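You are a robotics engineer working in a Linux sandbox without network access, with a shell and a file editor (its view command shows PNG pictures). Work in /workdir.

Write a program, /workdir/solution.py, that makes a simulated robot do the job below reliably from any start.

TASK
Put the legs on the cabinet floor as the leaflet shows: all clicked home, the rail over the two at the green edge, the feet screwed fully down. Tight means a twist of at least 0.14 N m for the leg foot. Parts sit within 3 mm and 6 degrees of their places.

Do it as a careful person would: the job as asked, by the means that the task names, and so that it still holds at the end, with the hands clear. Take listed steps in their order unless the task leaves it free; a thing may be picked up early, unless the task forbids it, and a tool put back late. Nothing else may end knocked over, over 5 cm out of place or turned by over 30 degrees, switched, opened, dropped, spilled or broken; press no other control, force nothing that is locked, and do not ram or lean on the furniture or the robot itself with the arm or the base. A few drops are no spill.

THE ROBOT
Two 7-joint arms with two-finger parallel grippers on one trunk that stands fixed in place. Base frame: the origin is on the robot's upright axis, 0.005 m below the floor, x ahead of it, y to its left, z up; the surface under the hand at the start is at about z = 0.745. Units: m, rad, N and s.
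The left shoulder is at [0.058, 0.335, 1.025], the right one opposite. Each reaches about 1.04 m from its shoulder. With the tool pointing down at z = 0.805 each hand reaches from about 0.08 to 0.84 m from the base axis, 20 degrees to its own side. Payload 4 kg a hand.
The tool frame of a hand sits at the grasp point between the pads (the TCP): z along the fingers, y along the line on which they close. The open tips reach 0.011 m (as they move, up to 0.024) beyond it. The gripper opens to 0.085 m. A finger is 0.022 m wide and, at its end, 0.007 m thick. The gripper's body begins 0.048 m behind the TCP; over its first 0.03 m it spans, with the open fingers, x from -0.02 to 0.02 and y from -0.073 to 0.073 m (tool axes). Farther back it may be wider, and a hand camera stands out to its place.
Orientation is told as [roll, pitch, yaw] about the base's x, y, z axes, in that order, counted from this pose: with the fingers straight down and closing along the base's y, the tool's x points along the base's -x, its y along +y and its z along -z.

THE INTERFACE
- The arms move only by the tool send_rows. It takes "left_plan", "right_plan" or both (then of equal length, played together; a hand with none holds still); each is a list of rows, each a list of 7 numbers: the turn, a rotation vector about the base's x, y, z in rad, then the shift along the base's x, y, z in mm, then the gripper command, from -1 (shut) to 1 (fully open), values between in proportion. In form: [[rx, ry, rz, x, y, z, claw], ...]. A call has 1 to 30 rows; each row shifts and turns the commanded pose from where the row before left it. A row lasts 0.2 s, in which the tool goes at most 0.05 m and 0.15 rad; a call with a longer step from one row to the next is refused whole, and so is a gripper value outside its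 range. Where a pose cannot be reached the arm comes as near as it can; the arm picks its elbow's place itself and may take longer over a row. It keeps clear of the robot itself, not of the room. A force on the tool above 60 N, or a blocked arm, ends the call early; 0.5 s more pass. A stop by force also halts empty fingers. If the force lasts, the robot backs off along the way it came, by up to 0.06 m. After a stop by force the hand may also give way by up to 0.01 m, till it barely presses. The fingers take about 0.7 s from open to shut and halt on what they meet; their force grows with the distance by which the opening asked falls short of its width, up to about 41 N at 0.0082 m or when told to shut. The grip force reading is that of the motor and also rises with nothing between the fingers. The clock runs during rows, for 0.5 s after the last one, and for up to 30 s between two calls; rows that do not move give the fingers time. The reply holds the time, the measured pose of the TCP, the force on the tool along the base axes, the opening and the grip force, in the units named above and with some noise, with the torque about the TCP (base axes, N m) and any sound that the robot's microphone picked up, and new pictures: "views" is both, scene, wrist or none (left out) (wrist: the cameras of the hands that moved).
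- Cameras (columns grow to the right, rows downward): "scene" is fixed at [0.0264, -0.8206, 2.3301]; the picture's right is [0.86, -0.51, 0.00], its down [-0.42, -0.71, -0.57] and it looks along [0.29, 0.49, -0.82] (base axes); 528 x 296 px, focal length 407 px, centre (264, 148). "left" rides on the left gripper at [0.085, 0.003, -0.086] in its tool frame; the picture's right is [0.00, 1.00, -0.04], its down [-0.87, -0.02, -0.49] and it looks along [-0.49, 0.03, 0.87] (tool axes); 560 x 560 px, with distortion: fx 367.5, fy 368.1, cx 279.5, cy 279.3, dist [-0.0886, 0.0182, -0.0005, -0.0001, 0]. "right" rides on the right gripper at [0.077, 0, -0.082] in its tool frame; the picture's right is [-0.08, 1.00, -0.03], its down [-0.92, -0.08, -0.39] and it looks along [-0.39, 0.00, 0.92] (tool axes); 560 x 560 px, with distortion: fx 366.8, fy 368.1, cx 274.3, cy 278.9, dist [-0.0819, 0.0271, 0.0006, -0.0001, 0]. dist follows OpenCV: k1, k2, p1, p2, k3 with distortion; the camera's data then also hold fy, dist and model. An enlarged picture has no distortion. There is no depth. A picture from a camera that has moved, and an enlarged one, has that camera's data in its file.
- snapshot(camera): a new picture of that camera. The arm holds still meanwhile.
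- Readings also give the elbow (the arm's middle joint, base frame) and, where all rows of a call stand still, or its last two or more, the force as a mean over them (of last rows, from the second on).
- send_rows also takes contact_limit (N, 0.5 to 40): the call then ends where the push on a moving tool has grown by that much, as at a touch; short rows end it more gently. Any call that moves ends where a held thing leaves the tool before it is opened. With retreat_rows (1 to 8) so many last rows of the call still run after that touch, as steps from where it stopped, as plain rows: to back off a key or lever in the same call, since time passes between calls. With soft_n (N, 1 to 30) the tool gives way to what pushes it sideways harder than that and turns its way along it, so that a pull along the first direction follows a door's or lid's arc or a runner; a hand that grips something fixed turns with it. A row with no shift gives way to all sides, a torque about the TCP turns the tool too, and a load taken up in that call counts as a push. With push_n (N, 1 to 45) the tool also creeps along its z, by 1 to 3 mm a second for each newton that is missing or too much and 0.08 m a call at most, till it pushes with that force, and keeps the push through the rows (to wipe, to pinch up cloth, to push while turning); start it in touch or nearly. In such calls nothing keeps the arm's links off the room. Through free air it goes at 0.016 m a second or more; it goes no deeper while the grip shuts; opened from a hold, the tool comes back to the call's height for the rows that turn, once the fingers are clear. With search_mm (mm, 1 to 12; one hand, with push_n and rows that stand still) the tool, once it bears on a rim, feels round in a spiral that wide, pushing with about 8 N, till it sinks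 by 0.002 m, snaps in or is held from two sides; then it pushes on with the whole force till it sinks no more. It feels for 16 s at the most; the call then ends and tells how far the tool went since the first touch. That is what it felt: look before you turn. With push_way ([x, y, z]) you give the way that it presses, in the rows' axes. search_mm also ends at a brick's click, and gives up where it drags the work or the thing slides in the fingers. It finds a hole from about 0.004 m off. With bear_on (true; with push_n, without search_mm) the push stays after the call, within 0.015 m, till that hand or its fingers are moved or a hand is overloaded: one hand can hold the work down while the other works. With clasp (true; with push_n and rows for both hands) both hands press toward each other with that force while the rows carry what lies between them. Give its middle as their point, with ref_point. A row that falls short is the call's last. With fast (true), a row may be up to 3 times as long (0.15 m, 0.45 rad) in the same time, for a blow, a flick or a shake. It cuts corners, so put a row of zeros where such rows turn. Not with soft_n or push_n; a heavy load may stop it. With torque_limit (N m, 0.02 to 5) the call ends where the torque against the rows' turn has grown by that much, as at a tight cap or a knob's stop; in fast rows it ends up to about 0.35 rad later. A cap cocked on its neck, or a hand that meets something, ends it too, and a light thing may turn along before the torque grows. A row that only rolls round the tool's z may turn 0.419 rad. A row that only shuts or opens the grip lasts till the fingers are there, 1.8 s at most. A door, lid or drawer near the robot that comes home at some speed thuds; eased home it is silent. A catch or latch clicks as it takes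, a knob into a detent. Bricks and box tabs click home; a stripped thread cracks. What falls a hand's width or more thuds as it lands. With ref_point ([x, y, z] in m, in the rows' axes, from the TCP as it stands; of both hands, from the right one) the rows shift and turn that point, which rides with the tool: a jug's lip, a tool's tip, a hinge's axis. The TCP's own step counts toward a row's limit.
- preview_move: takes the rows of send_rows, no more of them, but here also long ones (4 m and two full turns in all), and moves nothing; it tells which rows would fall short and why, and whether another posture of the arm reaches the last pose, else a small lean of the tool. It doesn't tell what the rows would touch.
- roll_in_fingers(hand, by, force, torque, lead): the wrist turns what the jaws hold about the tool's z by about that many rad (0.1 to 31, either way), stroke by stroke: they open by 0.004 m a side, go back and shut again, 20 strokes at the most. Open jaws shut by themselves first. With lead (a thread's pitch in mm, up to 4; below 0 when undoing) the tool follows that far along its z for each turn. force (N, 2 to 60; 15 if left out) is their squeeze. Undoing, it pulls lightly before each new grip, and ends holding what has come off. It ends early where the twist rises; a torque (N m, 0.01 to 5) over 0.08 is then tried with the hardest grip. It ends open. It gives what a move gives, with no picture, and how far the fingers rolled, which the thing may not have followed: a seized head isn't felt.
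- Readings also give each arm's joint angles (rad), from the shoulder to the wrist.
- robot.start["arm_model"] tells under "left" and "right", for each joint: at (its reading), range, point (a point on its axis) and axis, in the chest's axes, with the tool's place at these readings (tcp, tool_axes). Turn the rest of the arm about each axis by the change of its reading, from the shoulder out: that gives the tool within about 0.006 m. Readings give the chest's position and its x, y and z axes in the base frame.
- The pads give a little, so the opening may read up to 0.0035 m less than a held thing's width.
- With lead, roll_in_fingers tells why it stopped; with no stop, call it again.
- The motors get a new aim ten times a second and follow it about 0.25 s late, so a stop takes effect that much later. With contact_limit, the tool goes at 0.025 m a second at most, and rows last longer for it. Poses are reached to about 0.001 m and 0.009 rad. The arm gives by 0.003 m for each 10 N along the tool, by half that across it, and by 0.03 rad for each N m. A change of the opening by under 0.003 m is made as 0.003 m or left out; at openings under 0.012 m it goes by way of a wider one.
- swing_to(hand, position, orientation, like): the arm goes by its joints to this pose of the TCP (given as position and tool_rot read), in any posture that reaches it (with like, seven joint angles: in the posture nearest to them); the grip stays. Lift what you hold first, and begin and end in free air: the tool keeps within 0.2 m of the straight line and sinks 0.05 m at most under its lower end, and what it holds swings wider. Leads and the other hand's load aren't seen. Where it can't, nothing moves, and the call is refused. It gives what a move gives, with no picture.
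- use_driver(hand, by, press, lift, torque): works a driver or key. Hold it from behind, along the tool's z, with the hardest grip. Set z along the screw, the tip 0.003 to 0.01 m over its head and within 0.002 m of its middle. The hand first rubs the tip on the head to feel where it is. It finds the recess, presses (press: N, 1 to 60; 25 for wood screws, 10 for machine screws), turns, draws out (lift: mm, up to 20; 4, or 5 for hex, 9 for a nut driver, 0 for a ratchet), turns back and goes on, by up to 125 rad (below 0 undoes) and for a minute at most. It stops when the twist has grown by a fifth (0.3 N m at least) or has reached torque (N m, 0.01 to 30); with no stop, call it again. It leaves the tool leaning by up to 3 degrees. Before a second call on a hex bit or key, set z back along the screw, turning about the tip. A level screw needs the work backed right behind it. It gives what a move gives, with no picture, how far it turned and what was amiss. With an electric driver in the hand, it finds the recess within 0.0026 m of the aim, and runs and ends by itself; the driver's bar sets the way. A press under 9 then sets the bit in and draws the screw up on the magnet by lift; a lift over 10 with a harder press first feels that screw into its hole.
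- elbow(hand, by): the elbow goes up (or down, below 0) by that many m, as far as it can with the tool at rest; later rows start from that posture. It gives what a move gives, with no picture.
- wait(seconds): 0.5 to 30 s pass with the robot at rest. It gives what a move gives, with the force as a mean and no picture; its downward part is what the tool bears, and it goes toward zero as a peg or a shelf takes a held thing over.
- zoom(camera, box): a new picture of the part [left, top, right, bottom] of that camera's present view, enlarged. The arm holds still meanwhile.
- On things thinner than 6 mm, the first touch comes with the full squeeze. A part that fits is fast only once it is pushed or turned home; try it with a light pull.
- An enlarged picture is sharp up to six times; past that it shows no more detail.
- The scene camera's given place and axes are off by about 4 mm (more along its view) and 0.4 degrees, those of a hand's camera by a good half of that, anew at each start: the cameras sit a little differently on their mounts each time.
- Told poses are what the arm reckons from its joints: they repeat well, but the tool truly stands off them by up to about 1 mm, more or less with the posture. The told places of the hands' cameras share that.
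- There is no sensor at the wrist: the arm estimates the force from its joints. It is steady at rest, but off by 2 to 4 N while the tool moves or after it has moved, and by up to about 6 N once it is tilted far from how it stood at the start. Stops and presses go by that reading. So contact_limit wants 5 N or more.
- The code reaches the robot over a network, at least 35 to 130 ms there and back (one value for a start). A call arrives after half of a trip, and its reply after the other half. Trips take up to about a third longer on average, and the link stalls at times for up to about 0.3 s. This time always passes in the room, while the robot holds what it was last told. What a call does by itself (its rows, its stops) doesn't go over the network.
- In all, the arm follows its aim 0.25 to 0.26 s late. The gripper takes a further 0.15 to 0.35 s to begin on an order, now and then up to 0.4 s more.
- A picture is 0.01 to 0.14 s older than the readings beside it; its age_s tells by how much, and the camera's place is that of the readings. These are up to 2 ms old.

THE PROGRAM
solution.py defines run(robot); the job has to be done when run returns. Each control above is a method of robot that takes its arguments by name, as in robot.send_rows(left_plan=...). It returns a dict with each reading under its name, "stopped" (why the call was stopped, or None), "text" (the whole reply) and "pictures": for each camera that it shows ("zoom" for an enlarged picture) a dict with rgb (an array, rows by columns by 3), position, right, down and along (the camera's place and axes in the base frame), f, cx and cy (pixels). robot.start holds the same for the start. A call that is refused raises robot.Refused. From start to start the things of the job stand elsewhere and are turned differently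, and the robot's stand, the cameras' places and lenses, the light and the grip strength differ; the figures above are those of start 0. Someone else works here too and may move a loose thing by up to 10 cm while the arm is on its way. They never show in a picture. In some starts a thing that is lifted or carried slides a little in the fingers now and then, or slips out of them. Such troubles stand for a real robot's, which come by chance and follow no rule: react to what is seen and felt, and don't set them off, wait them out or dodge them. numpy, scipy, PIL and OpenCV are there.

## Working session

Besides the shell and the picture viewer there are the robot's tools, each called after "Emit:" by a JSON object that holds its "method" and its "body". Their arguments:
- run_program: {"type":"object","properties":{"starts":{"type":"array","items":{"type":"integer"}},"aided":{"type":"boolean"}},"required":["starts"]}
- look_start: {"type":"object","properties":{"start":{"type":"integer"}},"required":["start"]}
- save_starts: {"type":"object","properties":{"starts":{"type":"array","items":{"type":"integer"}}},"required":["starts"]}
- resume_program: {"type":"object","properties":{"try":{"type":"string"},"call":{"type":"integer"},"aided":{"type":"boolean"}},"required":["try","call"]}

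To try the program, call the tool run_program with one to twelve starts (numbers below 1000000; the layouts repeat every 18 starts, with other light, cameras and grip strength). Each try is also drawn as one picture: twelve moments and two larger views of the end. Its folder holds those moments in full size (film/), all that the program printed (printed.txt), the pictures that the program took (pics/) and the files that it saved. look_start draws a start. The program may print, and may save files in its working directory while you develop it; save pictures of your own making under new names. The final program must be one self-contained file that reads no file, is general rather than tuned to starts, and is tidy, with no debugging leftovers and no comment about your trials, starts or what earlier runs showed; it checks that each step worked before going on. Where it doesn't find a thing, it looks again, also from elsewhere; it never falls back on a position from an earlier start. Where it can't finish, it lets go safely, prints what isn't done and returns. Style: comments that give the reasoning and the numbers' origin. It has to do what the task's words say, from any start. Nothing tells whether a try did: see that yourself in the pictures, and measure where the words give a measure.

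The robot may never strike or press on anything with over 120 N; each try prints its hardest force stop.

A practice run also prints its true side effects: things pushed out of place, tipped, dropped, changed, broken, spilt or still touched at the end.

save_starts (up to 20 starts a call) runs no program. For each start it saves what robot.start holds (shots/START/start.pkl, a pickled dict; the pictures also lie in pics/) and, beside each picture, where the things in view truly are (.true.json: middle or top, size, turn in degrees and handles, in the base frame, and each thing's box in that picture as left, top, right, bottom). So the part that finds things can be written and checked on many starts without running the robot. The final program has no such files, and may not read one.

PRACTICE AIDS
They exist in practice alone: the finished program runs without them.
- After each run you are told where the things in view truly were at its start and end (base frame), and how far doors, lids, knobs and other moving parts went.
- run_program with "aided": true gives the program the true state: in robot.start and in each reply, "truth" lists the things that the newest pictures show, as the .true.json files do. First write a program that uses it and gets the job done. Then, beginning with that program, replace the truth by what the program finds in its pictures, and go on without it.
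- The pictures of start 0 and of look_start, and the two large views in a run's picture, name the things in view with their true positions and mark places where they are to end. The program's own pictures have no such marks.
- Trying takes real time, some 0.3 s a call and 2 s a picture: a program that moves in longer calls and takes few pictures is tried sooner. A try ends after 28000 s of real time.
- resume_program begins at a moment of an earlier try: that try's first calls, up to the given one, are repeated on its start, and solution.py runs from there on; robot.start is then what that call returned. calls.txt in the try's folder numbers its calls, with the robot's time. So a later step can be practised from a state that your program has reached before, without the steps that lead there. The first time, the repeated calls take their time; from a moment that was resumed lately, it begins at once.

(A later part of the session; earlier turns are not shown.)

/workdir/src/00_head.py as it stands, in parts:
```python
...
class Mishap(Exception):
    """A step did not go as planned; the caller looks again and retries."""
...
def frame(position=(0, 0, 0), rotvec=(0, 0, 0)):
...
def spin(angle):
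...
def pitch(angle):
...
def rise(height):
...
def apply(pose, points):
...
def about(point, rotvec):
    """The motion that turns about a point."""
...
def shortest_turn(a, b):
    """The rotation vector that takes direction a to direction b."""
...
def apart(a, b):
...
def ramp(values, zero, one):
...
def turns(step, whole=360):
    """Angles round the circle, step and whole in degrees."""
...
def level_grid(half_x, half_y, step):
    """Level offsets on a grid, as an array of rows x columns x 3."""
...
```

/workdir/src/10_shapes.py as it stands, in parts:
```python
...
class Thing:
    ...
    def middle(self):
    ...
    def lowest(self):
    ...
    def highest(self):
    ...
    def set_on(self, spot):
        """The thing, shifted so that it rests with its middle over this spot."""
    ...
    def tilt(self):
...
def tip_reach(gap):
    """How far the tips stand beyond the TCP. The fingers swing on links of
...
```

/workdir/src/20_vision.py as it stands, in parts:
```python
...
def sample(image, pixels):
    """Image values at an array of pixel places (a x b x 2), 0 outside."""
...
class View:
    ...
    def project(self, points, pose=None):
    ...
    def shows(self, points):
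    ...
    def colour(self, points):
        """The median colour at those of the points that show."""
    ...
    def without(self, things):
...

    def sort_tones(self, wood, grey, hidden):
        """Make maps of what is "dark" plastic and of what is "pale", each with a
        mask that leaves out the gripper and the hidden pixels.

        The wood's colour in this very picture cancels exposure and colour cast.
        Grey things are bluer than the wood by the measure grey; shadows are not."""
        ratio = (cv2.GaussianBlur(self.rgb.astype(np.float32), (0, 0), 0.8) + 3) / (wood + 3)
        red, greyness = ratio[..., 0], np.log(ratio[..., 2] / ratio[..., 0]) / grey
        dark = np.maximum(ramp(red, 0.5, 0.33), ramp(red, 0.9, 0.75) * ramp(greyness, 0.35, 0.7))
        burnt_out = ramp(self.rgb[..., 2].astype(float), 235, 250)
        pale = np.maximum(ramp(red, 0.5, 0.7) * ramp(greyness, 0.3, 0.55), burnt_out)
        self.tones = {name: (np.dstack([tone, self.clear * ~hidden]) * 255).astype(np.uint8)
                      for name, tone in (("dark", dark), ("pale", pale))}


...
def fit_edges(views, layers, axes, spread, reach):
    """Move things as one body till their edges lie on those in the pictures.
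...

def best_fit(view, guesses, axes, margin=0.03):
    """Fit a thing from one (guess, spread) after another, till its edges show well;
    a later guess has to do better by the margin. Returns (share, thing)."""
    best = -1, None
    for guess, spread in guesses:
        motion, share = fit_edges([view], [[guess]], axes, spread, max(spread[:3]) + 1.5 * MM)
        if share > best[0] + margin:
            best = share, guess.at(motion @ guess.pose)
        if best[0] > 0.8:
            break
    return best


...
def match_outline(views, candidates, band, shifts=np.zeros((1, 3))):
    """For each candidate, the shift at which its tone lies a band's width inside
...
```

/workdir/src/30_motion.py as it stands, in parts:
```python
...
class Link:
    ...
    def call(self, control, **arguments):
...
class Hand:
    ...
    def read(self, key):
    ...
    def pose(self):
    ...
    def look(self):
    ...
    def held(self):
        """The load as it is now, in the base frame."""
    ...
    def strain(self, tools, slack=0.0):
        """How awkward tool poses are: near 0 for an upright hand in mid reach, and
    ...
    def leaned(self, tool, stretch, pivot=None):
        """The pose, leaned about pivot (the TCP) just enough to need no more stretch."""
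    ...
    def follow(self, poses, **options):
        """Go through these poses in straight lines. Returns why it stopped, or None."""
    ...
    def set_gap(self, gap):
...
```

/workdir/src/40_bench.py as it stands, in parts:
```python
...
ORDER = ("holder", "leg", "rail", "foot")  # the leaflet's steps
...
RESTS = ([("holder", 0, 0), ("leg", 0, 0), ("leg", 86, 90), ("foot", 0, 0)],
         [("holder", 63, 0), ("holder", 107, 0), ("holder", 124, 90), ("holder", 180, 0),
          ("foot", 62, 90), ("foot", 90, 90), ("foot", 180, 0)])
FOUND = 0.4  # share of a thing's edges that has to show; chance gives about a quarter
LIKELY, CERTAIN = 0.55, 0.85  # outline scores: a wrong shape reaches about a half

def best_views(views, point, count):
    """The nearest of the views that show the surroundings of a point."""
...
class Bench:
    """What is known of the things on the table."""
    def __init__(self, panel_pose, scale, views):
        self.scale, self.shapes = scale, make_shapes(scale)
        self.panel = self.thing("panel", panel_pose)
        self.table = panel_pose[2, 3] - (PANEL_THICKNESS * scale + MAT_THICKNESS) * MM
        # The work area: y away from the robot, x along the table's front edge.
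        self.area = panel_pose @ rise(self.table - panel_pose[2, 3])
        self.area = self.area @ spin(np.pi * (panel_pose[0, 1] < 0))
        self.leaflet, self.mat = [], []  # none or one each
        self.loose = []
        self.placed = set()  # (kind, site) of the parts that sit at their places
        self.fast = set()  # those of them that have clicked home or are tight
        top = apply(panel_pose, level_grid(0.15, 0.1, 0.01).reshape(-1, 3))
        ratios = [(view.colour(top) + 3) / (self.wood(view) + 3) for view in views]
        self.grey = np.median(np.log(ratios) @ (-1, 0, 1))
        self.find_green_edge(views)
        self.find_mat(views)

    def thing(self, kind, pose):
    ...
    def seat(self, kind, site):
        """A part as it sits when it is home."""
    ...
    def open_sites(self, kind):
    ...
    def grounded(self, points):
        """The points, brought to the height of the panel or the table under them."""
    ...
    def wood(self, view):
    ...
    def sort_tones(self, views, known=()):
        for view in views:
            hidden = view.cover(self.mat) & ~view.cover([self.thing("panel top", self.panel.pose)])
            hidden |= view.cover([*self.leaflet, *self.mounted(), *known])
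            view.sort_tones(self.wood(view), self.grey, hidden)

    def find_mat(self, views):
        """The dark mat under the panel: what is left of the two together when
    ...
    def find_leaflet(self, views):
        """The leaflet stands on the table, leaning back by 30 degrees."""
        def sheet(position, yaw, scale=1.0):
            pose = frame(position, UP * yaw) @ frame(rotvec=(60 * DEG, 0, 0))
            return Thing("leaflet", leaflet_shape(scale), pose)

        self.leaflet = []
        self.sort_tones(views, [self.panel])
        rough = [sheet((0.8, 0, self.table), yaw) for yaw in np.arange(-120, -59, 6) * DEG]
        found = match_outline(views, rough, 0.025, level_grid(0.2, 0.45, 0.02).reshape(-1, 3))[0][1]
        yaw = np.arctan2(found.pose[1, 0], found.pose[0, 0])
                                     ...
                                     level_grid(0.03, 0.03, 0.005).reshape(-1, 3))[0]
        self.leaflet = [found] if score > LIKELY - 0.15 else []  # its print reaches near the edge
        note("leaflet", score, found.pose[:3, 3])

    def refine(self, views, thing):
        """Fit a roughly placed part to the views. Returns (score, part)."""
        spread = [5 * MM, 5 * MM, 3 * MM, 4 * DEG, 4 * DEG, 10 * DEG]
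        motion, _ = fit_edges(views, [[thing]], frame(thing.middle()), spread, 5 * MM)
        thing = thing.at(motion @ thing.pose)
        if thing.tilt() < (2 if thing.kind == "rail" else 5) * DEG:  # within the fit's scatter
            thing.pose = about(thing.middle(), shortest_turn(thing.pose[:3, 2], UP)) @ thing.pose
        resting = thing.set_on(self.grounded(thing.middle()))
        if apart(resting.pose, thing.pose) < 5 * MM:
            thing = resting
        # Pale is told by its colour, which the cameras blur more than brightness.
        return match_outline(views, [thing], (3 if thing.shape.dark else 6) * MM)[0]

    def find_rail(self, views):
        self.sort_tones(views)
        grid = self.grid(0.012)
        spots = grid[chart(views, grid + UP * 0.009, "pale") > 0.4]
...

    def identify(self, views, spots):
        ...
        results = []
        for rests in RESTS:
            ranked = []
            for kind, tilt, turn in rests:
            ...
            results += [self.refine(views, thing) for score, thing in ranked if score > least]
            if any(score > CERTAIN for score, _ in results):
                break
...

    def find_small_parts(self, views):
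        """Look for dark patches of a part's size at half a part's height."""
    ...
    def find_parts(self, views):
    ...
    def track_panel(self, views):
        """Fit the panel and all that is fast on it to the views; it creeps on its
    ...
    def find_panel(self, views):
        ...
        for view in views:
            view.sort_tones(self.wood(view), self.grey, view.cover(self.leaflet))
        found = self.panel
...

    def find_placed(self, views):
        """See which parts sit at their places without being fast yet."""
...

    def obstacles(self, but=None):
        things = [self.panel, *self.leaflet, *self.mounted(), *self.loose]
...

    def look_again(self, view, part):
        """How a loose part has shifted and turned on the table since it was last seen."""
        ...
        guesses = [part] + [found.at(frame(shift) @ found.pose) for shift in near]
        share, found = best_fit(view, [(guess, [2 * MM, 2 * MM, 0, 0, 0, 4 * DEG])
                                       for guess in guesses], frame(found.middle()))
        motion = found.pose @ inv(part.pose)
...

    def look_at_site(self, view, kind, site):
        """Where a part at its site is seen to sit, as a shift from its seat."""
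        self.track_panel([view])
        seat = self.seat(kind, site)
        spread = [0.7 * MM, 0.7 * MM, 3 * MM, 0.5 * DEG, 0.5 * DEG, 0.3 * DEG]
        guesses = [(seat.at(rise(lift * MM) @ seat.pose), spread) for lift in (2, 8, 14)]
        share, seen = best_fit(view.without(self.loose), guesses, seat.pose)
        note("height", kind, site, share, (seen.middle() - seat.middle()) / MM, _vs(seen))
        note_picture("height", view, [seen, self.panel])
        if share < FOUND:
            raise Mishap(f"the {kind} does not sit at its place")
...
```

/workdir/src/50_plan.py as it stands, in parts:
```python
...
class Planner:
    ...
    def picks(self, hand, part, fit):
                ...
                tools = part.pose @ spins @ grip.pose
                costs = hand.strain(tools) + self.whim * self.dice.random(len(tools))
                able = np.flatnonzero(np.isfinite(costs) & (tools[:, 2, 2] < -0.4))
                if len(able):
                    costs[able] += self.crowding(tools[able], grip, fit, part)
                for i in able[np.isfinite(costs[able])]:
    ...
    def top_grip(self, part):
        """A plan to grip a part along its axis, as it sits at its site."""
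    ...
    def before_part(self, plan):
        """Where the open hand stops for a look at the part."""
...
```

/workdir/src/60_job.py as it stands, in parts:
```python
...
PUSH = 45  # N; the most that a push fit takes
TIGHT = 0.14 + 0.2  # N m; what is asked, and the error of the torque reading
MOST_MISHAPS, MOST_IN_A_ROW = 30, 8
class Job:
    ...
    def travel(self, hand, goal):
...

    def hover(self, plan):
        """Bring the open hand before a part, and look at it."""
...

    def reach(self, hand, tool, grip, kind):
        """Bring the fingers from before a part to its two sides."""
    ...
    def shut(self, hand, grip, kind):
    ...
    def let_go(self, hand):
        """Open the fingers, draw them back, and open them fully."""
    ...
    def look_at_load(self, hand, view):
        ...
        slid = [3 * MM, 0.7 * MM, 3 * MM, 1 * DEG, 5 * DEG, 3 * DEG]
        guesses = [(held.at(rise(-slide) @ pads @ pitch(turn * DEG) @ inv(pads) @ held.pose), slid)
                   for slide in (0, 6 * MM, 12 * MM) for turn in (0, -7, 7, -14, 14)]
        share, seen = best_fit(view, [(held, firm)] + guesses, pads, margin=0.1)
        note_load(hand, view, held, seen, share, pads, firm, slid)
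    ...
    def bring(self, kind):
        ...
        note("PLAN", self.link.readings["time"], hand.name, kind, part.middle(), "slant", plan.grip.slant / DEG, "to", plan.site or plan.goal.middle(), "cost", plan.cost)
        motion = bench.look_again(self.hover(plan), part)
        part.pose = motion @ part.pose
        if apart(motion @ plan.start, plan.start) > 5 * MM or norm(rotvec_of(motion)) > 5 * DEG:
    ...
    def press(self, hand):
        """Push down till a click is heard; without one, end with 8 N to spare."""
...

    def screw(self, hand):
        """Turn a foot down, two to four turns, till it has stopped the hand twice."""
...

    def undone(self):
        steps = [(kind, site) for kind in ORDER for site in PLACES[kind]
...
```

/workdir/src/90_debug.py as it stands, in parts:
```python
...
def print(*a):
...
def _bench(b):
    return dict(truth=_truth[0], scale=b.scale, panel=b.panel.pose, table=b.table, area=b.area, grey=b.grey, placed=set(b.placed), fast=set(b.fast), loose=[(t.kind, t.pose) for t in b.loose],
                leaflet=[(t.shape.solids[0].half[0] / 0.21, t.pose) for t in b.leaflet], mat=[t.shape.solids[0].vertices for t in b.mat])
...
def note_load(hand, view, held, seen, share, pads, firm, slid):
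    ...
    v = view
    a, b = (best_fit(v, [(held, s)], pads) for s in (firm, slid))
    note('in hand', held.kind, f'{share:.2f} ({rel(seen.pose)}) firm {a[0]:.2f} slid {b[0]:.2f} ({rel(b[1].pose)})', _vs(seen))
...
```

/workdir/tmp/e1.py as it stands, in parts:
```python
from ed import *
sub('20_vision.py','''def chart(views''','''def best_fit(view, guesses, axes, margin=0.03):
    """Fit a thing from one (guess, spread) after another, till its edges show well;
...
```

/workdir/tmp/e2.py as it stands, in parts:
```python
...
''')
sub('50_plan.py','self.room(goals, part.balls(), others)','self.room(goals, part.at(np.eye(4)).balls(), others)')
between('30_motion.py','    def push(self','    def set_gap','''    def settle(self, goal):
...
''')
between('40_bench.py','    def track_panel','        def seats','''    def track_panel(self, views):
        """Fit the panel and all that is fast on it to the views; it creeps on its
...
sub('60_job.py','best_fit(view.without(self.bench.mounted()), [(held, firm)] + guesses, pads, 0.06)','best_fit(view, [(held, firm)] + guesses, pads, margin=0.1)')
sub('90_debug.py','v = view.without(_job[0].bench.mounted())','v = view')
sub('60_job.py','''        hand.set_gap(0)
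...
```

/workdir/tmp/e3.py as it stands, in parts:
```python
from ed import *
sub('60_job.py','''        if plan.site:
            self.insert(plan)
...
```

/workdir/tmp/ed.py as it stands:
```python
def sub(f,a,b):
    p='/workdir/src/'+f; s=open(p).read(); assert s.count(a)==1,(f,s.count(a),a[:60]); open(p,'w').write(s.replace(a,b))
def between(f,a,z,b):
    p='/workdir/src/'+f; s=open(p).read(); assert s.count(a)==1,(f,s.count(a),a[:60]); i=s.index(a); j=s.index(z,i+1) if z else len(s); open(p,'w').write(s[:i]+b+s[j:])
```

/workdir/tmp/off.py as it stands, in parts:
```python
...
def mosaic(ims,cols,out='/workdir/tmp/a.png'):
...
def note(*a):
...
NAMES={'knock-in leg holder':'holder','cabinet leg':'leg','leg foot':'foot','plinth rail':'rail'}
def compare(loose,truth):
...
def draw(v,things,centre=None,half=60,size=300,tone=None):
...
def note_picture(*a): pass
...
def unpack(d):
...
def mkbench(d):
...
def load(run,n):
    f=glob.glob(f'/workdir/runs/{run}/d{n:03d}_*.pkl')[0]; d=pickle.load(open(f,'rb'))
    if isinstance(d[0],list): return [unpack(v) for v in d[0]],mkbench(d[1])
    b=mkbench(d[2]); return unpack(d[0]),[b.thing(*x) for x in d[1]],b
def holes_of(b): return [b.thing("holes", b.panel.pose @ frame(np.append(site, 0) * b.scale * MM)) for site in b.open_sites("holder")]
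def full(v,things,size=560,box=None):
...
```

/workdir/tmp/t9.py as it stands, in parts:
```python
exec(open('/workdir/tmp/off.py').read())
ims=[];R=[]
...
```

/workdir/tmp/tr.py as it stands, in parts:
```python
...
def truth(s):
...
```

```bash
cd /workdir/tmp && cat > t21.py <<'EOF'
from off import *
v,T,b=load('018_start15',43)
c=v.project(T[0].middle())
ims=[full(v,[b.seat('rail',(0,-90))],600,(60,30,440))]
views,b=load('018_start17',1)
b.sort_tones(views)
h=b.thing('holder',spin(-11*DEG)).set_on(np.array([0.523,0.304,b.table]))
vs=best_views(views,h.middle(),4)
sub=[draw(x,[h],half=70,size=300) for x in vs]; sub2=[draw(x,[h],half=70,size=300,tone='dark') for x in vs]
ims.append(np.vstack([np.hstack(sub[:2]),np.hstack(sub[2:])]));ims.append(np.vstack([np.hstack(sub2[:2]),np.hstack(sub2[2:])]))
mosaic(ims,3)
EOF
python3 t21.py
```

```text
(no output)
```

View /workdir/tmp/a.png

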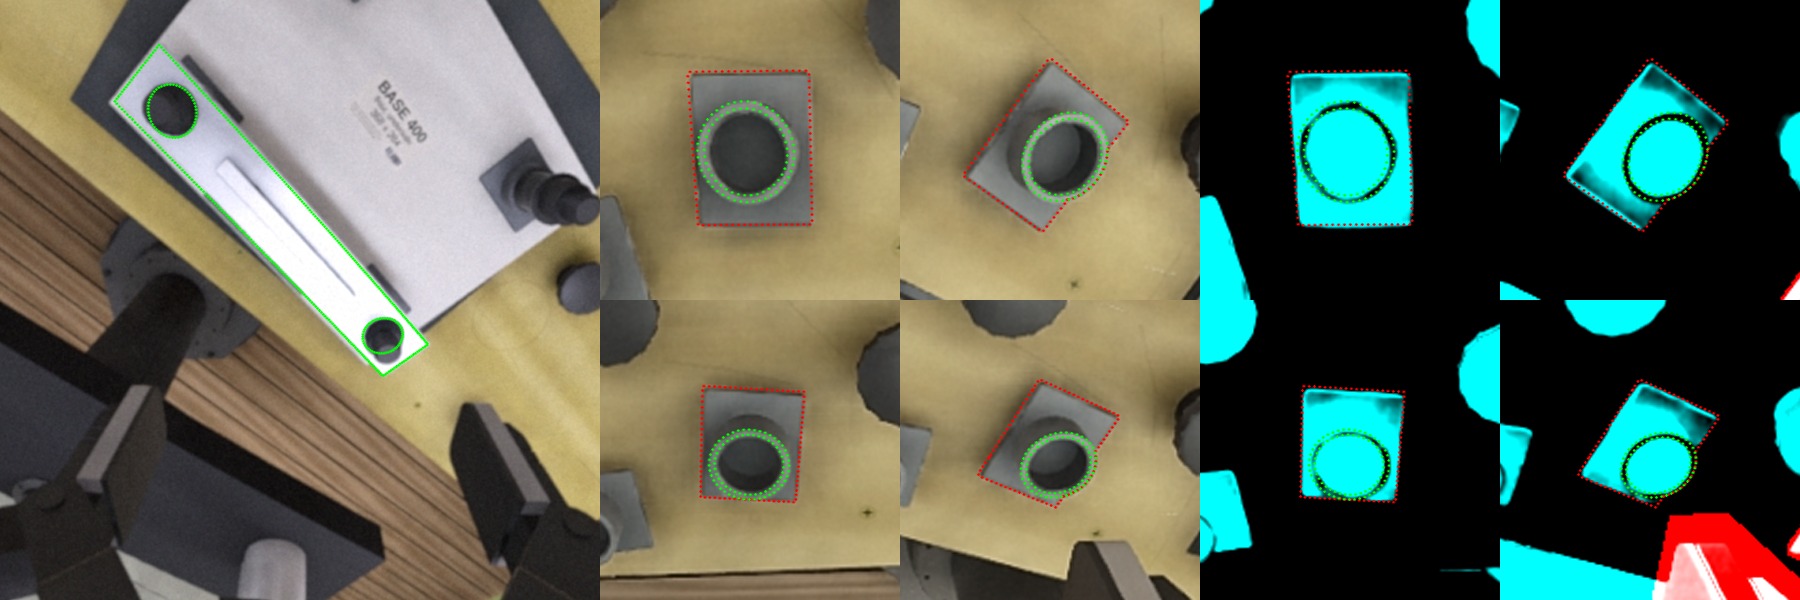

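```bash
cd /workdir/tmp && cat > t22.py <<'EOF'
from off import *
import re,os
for r in sorted(glob.glob('/workdir/runs/01[78]_start*')+glob.glob('/workdir/runs/012_start*')):
    run=os.path.basename(r)
    try:
        views,b=load(run,1); _,_,b2=load(run,2)
    except Exception as e: print(run,e); continue
    def stats(pts,vs=views):
        out=[]
        for v in vs:
            p=pts[v.shows(pts)]
            if len(p)<0.5*len(pts): continue
            c=sample(cv2.GaussianBlur(v.rgb.astype(np.float32),(0,0),0.8),v.project(p)[None])[0]
            q=(c+3)/(b.wood(v)+3); out.append(np.column_stack([q[:,0],np.log(q[:,2]/q[:,0])/b.grey]))
        return np.vstack(out)
    plate=np.array([(x,y,13.5) for x in(-31,31) for y in(-24,-12,0,12,24)])*b.scale*MM
    H=np.vstack([stats(apply(t.pose,plate),best_views(views,t.middle(),4)) for t in b2.loose if t.kind=='holder' and t.tilt()<0.1])
    R=[stats(apply(t.pose,np.array([(x,y,9) for x in range(-100,101,20) for y in(-20,20)])*b.scale*MM)) for t in b2.loose if t.kind=='rail'][0]
    P=stats(apply(b.panel.pose,level_grid(0.15,0.1,0.02).reshape(-1,3)))
    pc=lambda a,q:' '.join('%.2f'%x for x in np.percentile(a,q))
    print(run[9:].rjust(2),'wood',np.median([b.wood(v) for v in views],0).astype(int),'grey %.2f'%b.grey,'| H red',pc(H[:,0],[50,90]),'g',pc(H[:,1],[10,50]),'| R red',pc(R[:,0],[10,50]),'g',pc(R[:,1],[10,50]),'| P',pc(P[:,0],[10,50]))
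EOF
python3 t22.py; cd ..; ./lg 018 18 150 | grep -B5 -A8 'slipped' | grep -v -e residual -e settle
```

```text
 0 wood [148 137 111] grey 0.29 | H red 0.65 0.72 g 1.10 1.22 | R red 0.92 1.25 g 0.98 1.20 | P 1.26 1.34
 1 wood [180 154 104] grey 0.51 | H red 0.46 0.57 g 0.83 1.07 | R red 0.83 1.05 g 0.94 1.11 | P 1.09 1.21
 2 wood [147 137 104] grey 0.35 | H red 0.76 0.84 g 1.03 1.15 | R red 0.94 1.19 g 0.89 1.00 | P 1.25 1.35
 3 wood [160 142  96] grey 0.52 | H red 0.61 0.70 g 0.89 1.08 | R red 0.96 1.21 g 0.94 1.03 | P 1.19 1.30
13 wood [198 168 139] grey 0.31 | H red 0.46 0.56 g 1.04 1.18 | R red 0.93 1.09 g 0.95 1.15 | P 1.12 1.30
 4 wood [146 136 109] grey 0.30 | H red 0.59 0.67 g 0.90 1.08 | R red 1.06 1.36 g 0.93 1.10 | P 1.25 1.33
 5 wood [186 170 128] grey 0.32 | H red 0.58 0.67 g 0.96 1.16 | R red 0.92 1.23 g 0.90 1.05 | P 1.12 1.19
 6 wood [172 152 116] grey 0.39 | H red 0.67 0.74 g 0.99 1.17 | R red 0.76 1.10 g 0.85 1.04 | P 1.23 1.47
 7 wood [175 160 135] grey 0.33 | H red 0.59 0.65 g 1.12 1.39 | R red 0.73 1.06 g 0.65 0.98 | P 1.10 1.23
 8 wood [140 126 103] grey 0.35 | H red 0.68 0.81 g 1.06 1.18 | R red 0.94 1.34 g 0.90 1.11 | P 1.34 1.47
10 wood [182 171 142] grey 0.26 | H red 0.57 0.63 g 1.08 1.19 | R red 0.78 1.14 g 0.60 0.70 | P 1.08 1.24
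11 wood [187 157 136] grey 0.29 | H red 0.55 0.61 g 0.95 1.22 | R red 0.93 1.22 g 0.95 1.18 | P 1.23 1.32
12 wood [164 153 135] grey 0.30 | H red 0.56 0.62 g 0.90 1.15 | R red 0.77 1.29 g 0.54 0.94 | P 1.25 1.33
14 wood [148 122  97] grey 0.33 | H red 0.67 0.79 g 1.05 1.19 | R red 1.08 1.55 g 1.06 1.16 | P 1.48 1.58
15 wood [160 143  94] grey 0.53 | H red 0.63 0.72 g 1.00 1.16 | R red 1.01 1.29 g 0.88 1.07 | P 1.13 1.27
16 wood [143 131 120] grey 0.23 | H red 0.63 0.72 g 1.09 1.35 | R red 1.24 1.52 g 0.56 0.92 | P 1.33 1.46
17 wood [150 133  89] grey 0.41 | H red 0.67 0.78 g 0.92 1.17 | R red 1.17 1.40 g 0.96 1.17 | P 1.38 1.71
18 wood [145 133  84] grey 0.50 | H red 0.62 0.71 g 0.93 1.10 | R red 1.05 1.34 g 0.97 1.04 | P 1.43 1.65
19 wood [143 128  98] grey 0.31 | H red 0.72 0.83 g 1.18 1.35 | R red 1.15 1.53 g 0.88 0.97 | P 1.49 1.63
20 wood [142 123  99] grey 0.41 | H red 0.73 0.82 g 1.02 1.16 | R red 1.13 1.40 g 0.90 1.10 | P 1.47 1.61
21 wood [140 104  90] grey 0.32 | H red 0.68 0.78 g 0.87 1.09 | R red 1.12 1.34 g 1.12 1.18 | P 1.39 1.52
 9 wood [146 123 107] grey 0.27 | H red 0.68 0.78 g 1.09 1.21 | R red 1.11 1.40 g 1.03 1.08 | P 1.58 1.69
[239] look again leg 0.967 0.928 [-0.453 0.248 0. ] 0.397
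[241] grasp [-0.251 0.038 -0.310]
[243] gap 0.032 0.032 [-0.7 -0.4 0.4]
[244] STOPPED the held thing left the tool
Looking again, because the leg slipped out of the fingers.
[298] track panel [1. -3.8] -0.158 [0.902 0.902 0.902]
PARTS l[0.592 0.467 0.765]T87 l[0.744 0.041 0.765]T86 l[0.746 0.481 0.765]T86 l[0.834 -0.13 0.765]T86 r[0.586 -0.36 0.755]T0 f[0.559 -0.203 0.761]T0 f
[298] PLAN 485.2 left leg [0.834 -0.13 0.764] slant -52.5 to (-125, 90) cost -14.9
[303] look again leg 0.960 0.916 [-0.494 -0.232 0. ] 0.577
```

```bash
cd /workdir/tmp && cat > e.py <<'EOF'
from ed import *
between('20_vision.py','''    def sort_tones(self, wood, grey, hidden):''','''        burnt_out =''','''    def sort_tones(self, wood, white, hidden):
        """Make maps of what is "dark" plastic and of what is "pale", each with a
        mask that leaves out the gripper and the hidden pixels.

        The wood's colour in this very picture cancels exposure and colour cast;
        white is the panel's colour over the wood's. Grey things are as much bluer
        than the wood as the panel is, shadows are not. The dark plastic has up to
        0.6 of the panel's brightness, the rail some 0.9 and half of that in shade."""
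        ratio = (cv2.GaussianBlur(self.rgb.astype(np.float32), (0, 0), 0.8) + 3) / (wood + 3)
        red, blue = ratio[..., 0], ratio[..., 2]
        light, greyness = red / white[0], np.log(blue / red) / np.log(white[2] / white[0])
        dark = np.maximum(ramp(red, 0.5, 0.33), ramp(light, 0.72, 0.6) * ramp(greyness, 0.35, 0.7))
''')
sub('20_vision.py','ramp(red, 0.5, 0.7) * ramp(greyness, 0.3, 0.55)','ramp(light, 0.38, 0.52) * ramp(greyness, 0.3, 0.55)')
sub('20_vision.py','def best_fit(view, guesses','def best_fit(views, guesses')
sub('20_vision.py','fit_edges([view], [[guess]], axes','fit_edges(views, [[guess]], axes')
sub('40_bench.py','self.grey = np.median(np.log(ratios) @ (-1, 0, 1))','self.white = np.median(ratios, axis=0)')
sub('40_bench.py','view.sort_tones(self.wood(view), self.grey, hidden)','view.sort_tones(self.wood(view), self.white, hidden)')
sub('40_bench.py','self.wood(view), self.grey, view.cover','self.wood(view), self.white, view.cover')
sub('40_bench.py','''        if apart(resting.pose, thing.pose) < 5 * MM:
''','''        if thing.lowest() < resting.lowest() + 5 * MM:  # else it lies on something
''')
sub('40_bench.py','best_fit(view, [(guess, [2 * MM, 2 * MM, 0, 0, 0, 4 * DEG])\n                                       for','best_fit([view], [(guess, [2 * MM, 2 * MM, 0, 0, 0, 4 * DEG])\n                                         for')
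sub('40_bench.py','best_fit(view.without(self.loose), guesses','best_fit([view.without(self.loose)], guesses')
sub('60_job.py','best_fit(view, [(held, firm)]','best_fit([view], [(held, firm)]')
sub('90_debug.py','best_fit(v, [(held','best_fit([v], [(held')
sub('90_debug.py','grey=b.grey','white=b.white')
EOF
python3 e.py
python3 - <<'EOF'
p='/workdir/tmp/off.py'; s=open(p).read()
s=s.replace("""    if isinstance(d[0],list): return [unpack(v) for v in d[0]],mkbench(d[1])
    b=mkbench(d[2]); return""","""    if 'white' not in d[-1]:
        d1=pickle.load(open(f'/workdir/runs/{run}/d001_survey.pkl','rb')); b=mkbench(d1[1]); top=apply(b.panel.pose, level_grid(0.15, 0.1, 0.01).reshape(-1, 3))
        d[-1]['white']=np.median([(v.colour(top)+3)/(b.wood(v)+3) for v in map(unpack,d1[0][:10])],0)
    if isinstance(d[0],list): return [unpack(v) for v in d[0]],mkbench(d[1])
    b=mkbench(d[2]); return""")
open(p,'w').write(s)
EOF
cat > t23.py <<'EOF'
from off import *
import os,off
from tr import truth
runs=sorted(glob.glob('/workdir/runs/01[78]_start*')+glob.glob('/workdir/runs/012_start*'))[int(sys.argv[1])::2]
for r in runs:
    run=os.path.basename(r); s=int(run[9:]); views,b=load(run,1)
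    b.find_mat(views[:10]); b.find_leaflet(views)
    f=b.find_small_parts(views); r=b.find_rail(views); b.find_parts(views)
    c=compare(b.loose,truth(s))
    print(s,'g %.2f/%.2f'%(b.grey,np.log(b.white[2]/b.white[0])),len(b.leaflet),len(f),' '.join('%s%.2f'%(t.kind[0],x) for x,t in sorted(f,key=lambda e:e[0])[:3]),'r%.2f'%r[0][0],len(b.loose),[x for x in c.split() if 'MISS' in x or 'T' in x and 'EXTRA' not in x],flush=True)
EOF
(timeout 550 python3 t23.py 0 > o1.txt 2>&1 & timeout 550 python3 t23.py 1 > o2.txt 2>&1; wait; cat o1.txt o2.txt)
```

```text
0 g 0.29/0.28 1 12 l0.69 l0.79 h0.91 r0.96 13 []
2 g 0.35/0.35 1 12 l0.80 l0.85 h0.89 r0.97 13 []
13 g 0.31/0.31 1 12 l0.86 l0.88 f0.91 r0.93 13 []
5 g 0.32/0.33 1 12 l0.79 l0.84 f0.88 r0.91 13 []
7 g 0.33/0.34 1 12 l0.83 l0.83 h0.87 r0.96 13 []
10 g 0.26/0.22 1 12 l0.72 l0.83 f0.85 r0.91 13 []
12 g 0.30/0.30 1 13 f0.64 l0.85 l0.87 r0.95 13 []
15 g 0.53/0.53 1 12 l0.73 l0.85 f0.89 r0.96 13 []
17 g 0.41/0.41 1 12 l0.76 l0.77 l0.92 r0.95 13 []
19 g 0.31/0.28 1 12 l0.64 l0.81 l0.82 r0.93 13 ['r(-1,0,1|0|T2)']
21 g 0.32/0.31 1 12 l0.80 l0.81 f0.85 r0.94 13 []
1 g 0.51/0.51 1 12 l0.72 l0.79 h0.82 r0.89 13 []
3 g 0.52/0.50 1 12 l0.77 l0.92 h0.94 r0.95 13 []
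4 g 0.30/0.30 1 12 l0.88 f0.89 l0.90 r0.97 13 []
6 g 0.39/0.38 1 14 f0.58 f0.69 l0.82 r0.89 13 []
8 g 0.35/0.33 1 12 l0.81 l0.86 l0.89 r0.93 13 []
11 g 0.29/0.29 1 12 l0.77 l0.90 h0.90 r0.99 13 []
14 g 0.33/0.34 1 12 l0.88 l0.90 l0.92 r0.91 13 []
16 g 0.23/0.25 1 12 l0.84 l0.89 l0.90 r0.96 13 []
18 g 0.50/0.50 1 12 l0.72 l0.78 l0.89 r0.93 13 []
20 g 0.41/0.41 1 12 l0.87 l0.88 l0.90 r0.98 13 []
9 g 0.27/0.28 1 12 l0.72 l0.77 l0.85 r0.95 13 ['l(0,1,0|T2)']
```

```bash
cd /workdir/tmp && cat > t24.py <<'EOF'
from off import *
ims=[]
for run,k in (('018_start19',1),('012_start0',1),('017_start6',2),('018_start12',1)):
    views,b=load(run,1)
    f=b.find_small_parts(views)
    for x,t in sorted(f,key=lambda e:e[0])[:k]:
        print(run,x,t.kind,t.middle(),t.tilt()/DEG)
        vs=best_views(views,t.middle(),4)
        ims+=[draw(v,[t],half=90,size=190) for v in vs]+[draw(v,[t],half=90,size=190,tone='dark') for v in vs]
mosaic(ims,8)
EOF
python3 t24.py
```

```text
018_start19 0.6358742313493445 leg [ 0.663 -0.298  0.794] 0.0
012_start0 0.7582471341314556 leg [ 0.713 -0.068  0.796] 0.0
017_start6 0.8156325543916196 leg [ 0.792 -0.392  0.791] 0.0
017_start6 0.8339647723496179 leg [0.829 0.295 0.759] 86.04753286179313
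018_start12 0.848499772001824 leg [ 0.894 -0.304  0.751] 86.05137738983755
```

View /workdir/tmp/a.png

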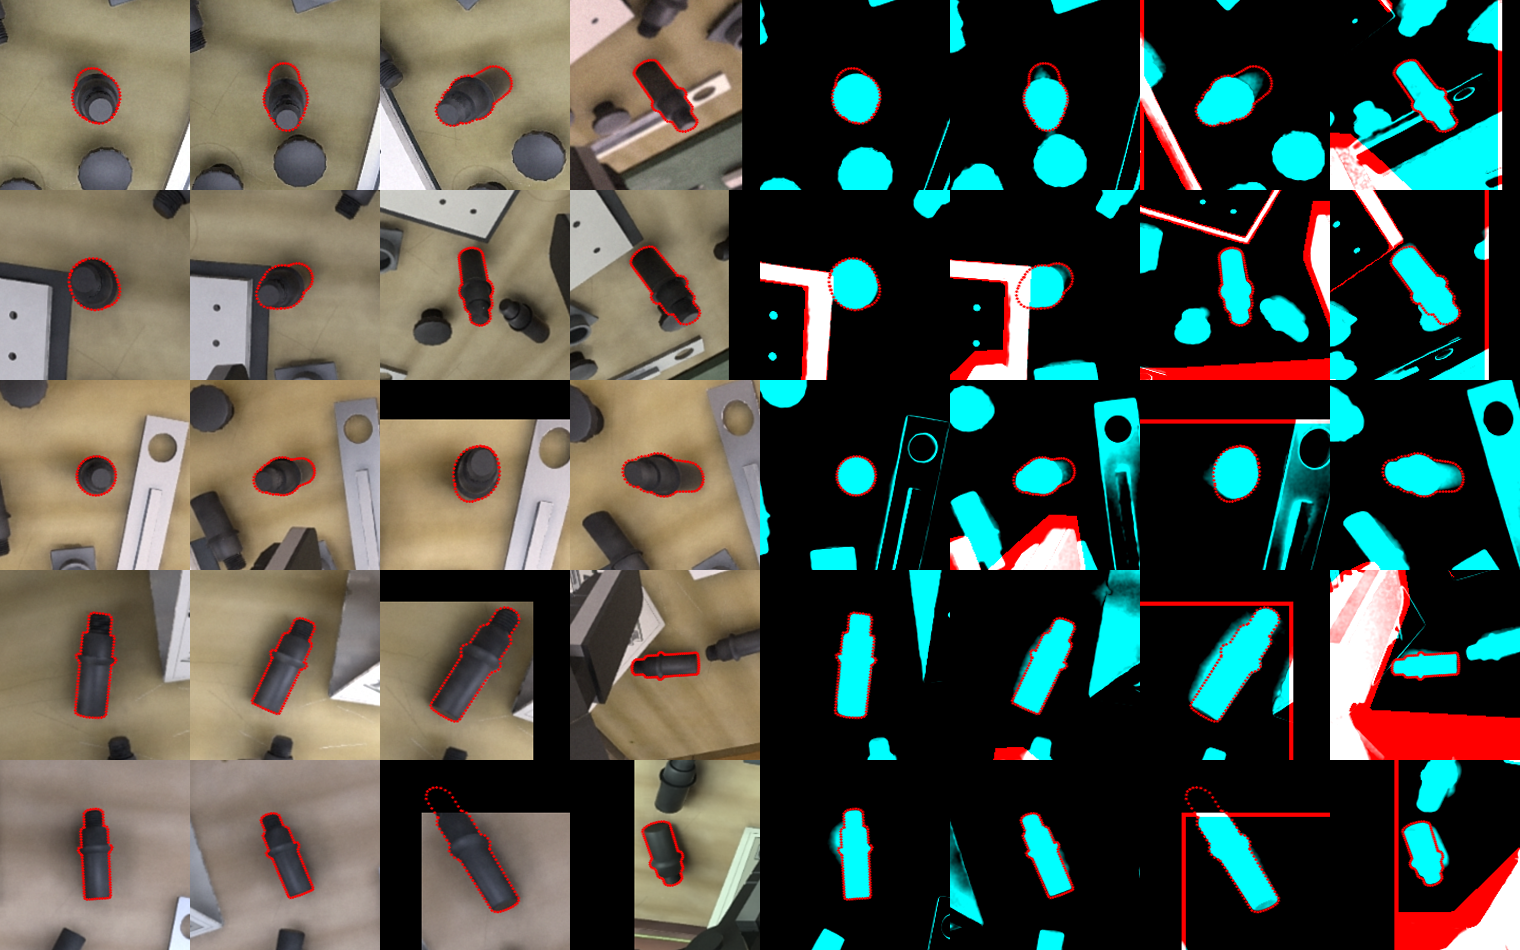

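```bash
cd /workdir/tmp && cat > t25.py <<'EOF'
from off import *
import os,off
from tr import truth
rec=[]
_r=Bench.refine
def refine(self,views,thing):
    s,t=_r(self,views,thing)
    if t.kind!='rail':
        sh=fit_edges(views,[[t]],frame(t.middle()),[MM]*3+[DEG]*3,2*MM)[1]
        ok=any(NAMES.get(x['name'])==t.kind and norm(t.middle()-x['centre'])<0.005 and abs(x['tilt']-t.tilt()/DEG)<8 and (x['tilt']<10 or (t.pose[:3,2]@(spin(x['yaw']*DEG)@pitch(-x['tilt']*DEG))[:3,2])>0.9) for x in TR)
        rec.append((ok,s,sh,t.kind,t.tilt()/DEG,S,*t.middle()))
    return s,t
Bench.refine=refine; off.CERTAIN=2
runs=sorted(glob.glob('/workdir/runs/01[78]_start*')+glob.glob('/workdir/runs/012_start*'))[int(sys.argv[1])::2]
for r in runs:
    run=os.path.basename(r); S=int(run[9:]); TR=truth(S); views,b=load(run,1)
    if sum(x['name'] in NAMES for x in TR)<13: continue
    b.find_small_parts(views)
pickle.dump(rec,open(f'rec{sys.argv[1]}.pkl','wb'))
EOF
(timeout 570 python3 t25.py 0 > o1.txt 2>&1 & timeout 570 python3 t25.py 1 > o2.txt 2>&1; wait; cat o1.txt o2.txt); python3 - <<'EOF'
import pickle,numpy as np
R=pickle.load(open('/workdir/tmp/rec0.pkl','rb'))+pickle.load(open('/workdir/tmp/rec1.pkl','rb'))
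ok=np.array([r[0] for r in R]); s=np.array([r[1] for r in R]); h=np.array([r[2] for r in R])
np.set_printoptions(precision=2)
for w in (0,0.3,0.5,0.7,1):
    c=(1-w)*s+w*h; print(w,'right',np.percentile(c[ok],[0,1,5,50]),'wrong',np.percentile(c[~ok],[50,90,99,100]))
for r in sorted([r for r in R if not r[0]],key=lambda r:-r[1]-r[2])[:10]: print(np.round(r[1:3],2),r[3],np.round(r[4:],2))
print()
for r in sorted([r for r in R if r[0]],key=lambda r:r[1]+r[2])[:6]: print(np.round(r[1:3],2),r[3],np.round(r[4:],2))
EOF
```

```text
0 right [0.64 0.73 0.79 0.95] wrong [0.38 0.69 0.84 0.98]
0.3 right [0.74 0.79 0.83 0.93] wrong [0.41 0.7  0.82 0.99]
0.5 right [0.8  0.81 0.83 0.92] wrong [0.43 0.73 0.82 0.99]
0.7 right [0.78 0.8  0.83 0.91] wrong [0.45 0.76 0.86 0.99]
1 right [0.74 0.76 0.8  0.91] wrong [0.48 0.8  0.97 1.  ]
[0.98 1.  ] foot [176.32   0.     0.72  -0.2    0.78]
[0.87 0.84] foot [46.03 12.    0.46  0.48  0.75]
[0.88 0.82] foot [48.21 20.    0.63 -0.39  0.77]
[0.89 0.8 ] foot [40.36  9.    0.67  0.45  0.76]
[0.88 0.8 ] foot [48.95 20.    0.63 -0.39  0.77]
[0.78 0.9 ] foot [32.88 11.    0.56 -0.26  0.76]
[0.85 0.83] foot [55.72 12.    0.4   0.39  0.75]
[0.85 0.82] foot [70.09  2.    0.43 -0.41  0.77]
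[0.85 0.81] foot [62.74  2.    0.43 -0.41  0.77]
[0.84 0.82] foot [55.53 12.    0.4   0.39  0.75]

[0.75 0.85] leg [81.76  9.    0.86  0.34  0.76]
[0.87 0.74] holder [ 0.    7.    0.4  -0.23  0.76]
[0.87 0.74] holder [ 0.    7.    0.4  -0.23  0.76]
[0.8  0.81] leg [85.42  2.    0.84  0.13  0.77]
[0.77 0.85] leg [88.12  9.    0.86  0.34  0.76]
[0.64 0.98] leg [ 0.   19.    0.66 -0.3   0.79]
```

```bash
cd /workdir/tmp && cat > e.py <<'EOF'
from ed import *
sub('40_bench.py','LIKELY, CERTAIN = 0.55, 0.85  # outline scores: a wrong shape reaches about a half',
 'LIKELY, CERTAIN = 0.6, 0.9  # scores of a fit: a wrong shape reaches about a half')
between('40_bench.py','''    def refine(self, views, thing):''','''    def find_rail''','''    def refine(self, views, thing):
        """Fit a roughly placed part to the views. Returns (score, part); its edges
        and its tone count alike, as either may be poor in some light."""
        spread = [5 * MM, 5 * MM, 3 * MM, 4 * DEG, 4 * DEG, 10 * DEG]
        motion, share = fit_edges(views, [[thing]], frame(thing.middle()), spread, 5 * MM)
        thing = thing.at(motion @ thing.pose)
        if thing.tilt() < (3 if thing.kind == "rail" else 5) * DEG:  # within the fit's scatter
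            thing.pose = about(thing.middle(), shortest_turn(thing.pose[:3, 2], UP)) @ thing.pose
        resting = thing.set_on(self.grounded(thing.middle()))
        aloft = thing.lowest() > resting.lowest() + 5 * MM  # seldom does it lie on another part
        thing = thing if aloft else resting
        # Pale is told by its colour, which the cameras blur more than brightness.
        tone, _ = match_outline(views, [thing], (3 if thing.shape.dark else 6) * MM)[0]
        return (tone + share) / 2 - 0.1 * aloft, thing

''')
between('40_bench.py','''        for rests in RESTS:
            ranked = []''','''            if any(score > CERTAIN''','''        for rests, doubt in zip(RESTS, (0, 0.04)):
            ranked = []
            for kind, tilt, turn in rests:
                yaws = turns(12) if tilt % 180 else turns(12, 180) if kind == "holder" else [0]
                lying = frame(rotvec=(tilt * DEG, 0, 0)) @ spin(turn * DEG)
                things = [self.thing(kind, spin(yaw) @ lying).set_on(middle) for yaw in yaws]
                ranked += match_outline(views, things, 5 * MM, spots - middle)[:2]
            least = max(max(score for score, _ in ranked) - 0.25, LIKELY / 2)
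            fits = [self.refine(views, thing) for score, thing in ranked if score > least]
            results += [(score - doubt, thing) for score, thing in fits]
''')
sub('40_bench.py','score > LIKELY - 0.15 else []','score > LIKELY - 0.2 else []')
between('40_bench.py','''    def find_placed(self, views):''','''    def obstacles''','''    def fit_at_site(self, views, kind, site):
        """Fit a part that is more or less far into its site. Returns the share of
        its edges that show, and its shift from its seat."""
        seat = self.seat(kind, site)
        spread = [0.7 * MM, 0.7 * MM, 3 * MM, 0.5 * DEG, 0.5 * DEG, 0.3 * DEG]
        guesses = [(seat.at(rise(lift * MM) @ seat.pose), spread)
                   for lift in range(2, ENTRY[kind] + 1, 6)]
        share, seen = best_fit(views, guesses, seat.pose)
        note("height", kind, site, share, (seen.middle() - seat.middle()) / MM, _vs(seen))
        note_picture("height", views[0], [seen, self.panel])
        return share, seen.middle() - seat.middle()

    def find_placed(self, views):
        """See which parts sit at their places without being fast yet."""
        self.placed = set(self.fast)
        for kind in [kind for kind in ORDER if self.open_sites(kind)][:1]:
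            for site in self.open_sites(kind):
                nearest = best_views(views, self.seat(kind, site).middle(), 6)
                share, shift = self.fit_at_site(nearest, kind, site)
                if share > LIKELY and norm(shift[:2]) < 3 * MM:
                    self.placed.add((kind, site))

''')
between('40_bench.py','''    def look_at_site(self''',None,'''    def look_at_site(self, view, kind, site):
        """Where a part at its site is seen to sit, as a shift from its seat."""
        self.track_panel([view])
        share, shift = self.fit_at_site([view.without(self.loose)], kind, site)
        if share < FOUND:
            raise Mishap(f"the {kind} does not sit at its place")
        return shift


''')
sub('50_plan.py','''                costs = hand.strain(tools) + self.whim * self.dice.random(len(tools))
''','''                costs = hand.strain(tools) + self.whim * self.dice.random(len(tools))
                if part.kind == "leg" and 0 < slant < 40:  # end on to the camera, its lean is hidden
                    costs += 2
''')
between('60_job.py','''        guesses = [(held.at(rise(-slide)''','''        share, seen = best_fit''','''        slides = [0 * UP] + [way * far * MM for far in (6, 12, 18) for way in (-UP, tool[:3, 2])]
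        guesses = [(held.at(frame(slide) @ pads @ pitch(turn * DEG) @ inv(pads) @ held.pose), slid)
                   for slide in slides for turn in (0, -7, 7, -14, 14)]
''')
sub('60_job.py','TIGHT = 0.14 + 0.2  # N m; what is asked, and the error of the torque reading','TIGHT = 0.14  # N m, as the task asks')
between('60_job.py','''    def screw(self, hand):''','''    def undone''','''    def turn_foot(self, hand, torque):
        """Turn a foot on till the twist has risen to torque. Returns how far."""
        rolled = 0
        for _ in range(3):  # a call makes 2.5 turns, and the thread has under 4
            reply = self.link.call("roll_in_fingers", hand=hand.name, by=31, torque=torque,
                                   lead=THREAD_PITCH * self.bench.scale)
            note("screw", reply["stopped"], reply.get("fingers rolled"), hand.pose()[:3, 3], hand.read("torque"), self.link.sounds)
            rolled += reply["fingers rolled"]
            if "torque asked" in (reply["stopped"] or ""):
                return rolled
        raise Mishap("the foot has not come tight")

    def screw(self, hand, lift):
        """Screw down a foot that stands lift over its seat, and try it once more. The
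        twist is read to 0.07 N m; much more than that over TIGHT turns the panel along."""
        lead = THREAD_PITCH * self.bench.scale
        rolled = self.turn_foot(hand, TIGHT + 0.08)
        if lift - rolled / (2 * np.pi) * lead * MM > 4 * MM:
            self.link.call("roll_in_fingers", hand=hand.name, by=-rolled - 2 * np.pi, lead=-lead,
                           torque=2 * TIGHT)
            raise Mishap("the foot was cocked on its thread")
        if self.turn_foot(hand, TIGHT + 0.04) > 0.3:
            raise Mishap("the foot was not tight yet")

    def leave(self, hand, kind, site):
        """Let go of a part that felt or sounded fast, and look whether it is down."""
        self.let_go(hand)
        hand.follow([hand.leaned(hand.pose() @ frame((0.03, 0, 0)), hand.full_stretch - 0.01)])
        lift = self.bench.look_at_site(hand.look(), kind, site)[2]
        if lift > 3.5 * MM:
            raise Mishap(f"the {kind} stands {lift / MM:.0f} mm over its seat")
        self.bench.fast.add((kind, site))

    def touch_top(self, plan, part):
        """Set the shut fingertips on a part's top, from over it."""
        hand, tool = plan.hand, plan.start.copy()
        tool[:3, 3] = np.append(part.middle()[:2], part.highest() + tip_reach(0))
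        hand.set_gap(0)
        hand.follow([hand.leaned(rise(z) @ tool, hand.full_stretch) for z in (0.03, 0.01, -0.006)],
                    contact_limit=TOUCH)

    def leave_top(self, hand, kind, site):
        """Take the fingertips off a part's top, whose height tells whether it is home."""
        lift = hand.pose()[2, 3] - tip_reach(0) - self.bench.seat(kind, site).highest()
        note("TOP", hand.name, kind, site, lift / MM)
        self.let_go(hand)
        if abs(lift) > 2.5 * MM:
            raise Mishap(f"the {kind} stands {lift / MM:.0f} mm off its height")
        self.bench.fast.add((kind, site))

    def finish(self, kind, site):
        """Make a part fast that sits at its site, from straight above: a hand that
        leans by 2 degrees as it turns a foot levers the holder out."""
        seat = self.bench.seat(kind, site)
        plan = self.planner.top_grip(seat)
        hand = plan.hand
        note("FINISH", self.link.readings["time"], hand.name, kind, site)
        self.travel(hand, self.planner.before_part(plan))
        if kind == "rail":  # it only has to rest on the legs' collars
            self.touch_top(plan, seat)
            self.leave_top(hand, kind, site)
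            return
        shift = self.bench.look_at_site(hand.look(), kind, site)
        shift += self.bench.seat(kind, site).middle() - seat.middle()
        self.reach(hand, frame(shift) @ plan.start, plan.grip, kind)
        if kind == "foot":
            self.screw(hand, shift[2])
        else:
            self.link.sounds.clear()
            self.shut(hand, plan.grip, kind)
            self.press(hand)
        self.leave(hand, kind, site)

    def prove(self, site):
        """Press on a finished leg's foot, which sets all under it home again should
        the later work have stirred it, and feel whether its height is right."""
        plan = self.planner.top_grip(self.bench.seat("foot", site))
        hand = plan.hand
        self.travel(hand, self.planner.before_part(plan))
        self.bench.fast.remove(("foot", site))
        shift = self.bench.look_at_site(hand.look(), "foot", site)
        foot = self.bench.seat("foot", site)
        self.touch_top(plan, foot.at(frame(shift * (1, 1, 0)) @ foot.pose))
        self.link.sounds.clear()
        self.press(hand)
        self.leave_top(hand, "foot", site)
        self.proven.add(site)

''')
between('60_job.py','''    def hover(self, plan):''','''    def reach''','')
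sub('60_job.py','''        motion = bench.look_again(self.hover(plan), part)
''','''        self.travel(hand, self.planner.before_part(plan))
        motion = bench.look_again(hand.look(), part)
''')
EOF
python3 e.py; sed -i 's/b.find_mat(views\[:10\])/b.mat=[]; b.find_mat(views[:10])/' t23.py; sed -i "s/'g %.2f\/%.2f'%(b.grey,np.log(b.white\[2\]\/b.white\[0\])),//" t23.py
(timeout 570 python3 t23.py 0 > o1.txt 2>&1 & timeout 570 python3 t23.py 1 > o2.txt 2>&1; wait; cat o1.txt o2.txt)
```

```text
0 1 12 l0.83 h0.84 l0.86 r0.97 13 []
2 1 12 l0.81 h0.86 h0.88 r0.96 13 []
13 1 12 l0.91 h0.91 h0.92 r0.95 13 []
5 1 12 h0.89 l0.89 h0.90 r0.92 13 []
7 1 12 h0.80 h0.83 l0.90 r0.96 13 []
10 1 12 h0.83 l0.84 h0.86 r0.95 13 []
12 1 12 h0.87 h0.88 h0.90 r0.96 13 []
15 1 12 l0.85 h0.86 h0.88 r0.97 13 []
17 1 12 l0.84 l0.85 h0.88 r0.96 13 []
19 1 12 l0.81 l0.85 l0.87 r0.94 13 []
21 1 12 l0.85 h0.85 l0.86 r0.94 13 []
1 1 12 h0.83 l0.84 l0.89 r0.92 13 []
3 1 12 h0.88 l0.88 h0.89 r0.94 13 []
4 1 12 h0.87 h0.88 h0.89 r0.98 13 []
6 1 12 l0.87 h0.89 l0.90 r0.93 13 []
8 1 12 l0.82 l0.83 h0.87 r0.92 13 []
11 1 12 h0.85 l0.88 h0.89 r0.98 13 []
14 1 12 h0.89 h0.91 h0.92 r0.95 13 []
16 1 12 h0.88 l0.88 l0.91 r0.96 13 []
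18 1 12 l0.84 h0.86 l0.86 r0.95 13 []
20 1 12 h0.91 l0.92 h0.93 r0.98 13 []
9 1 12 l0.80 l0.84 l0.85 r0.97 13 ['l(0,1,0|T2)']
```

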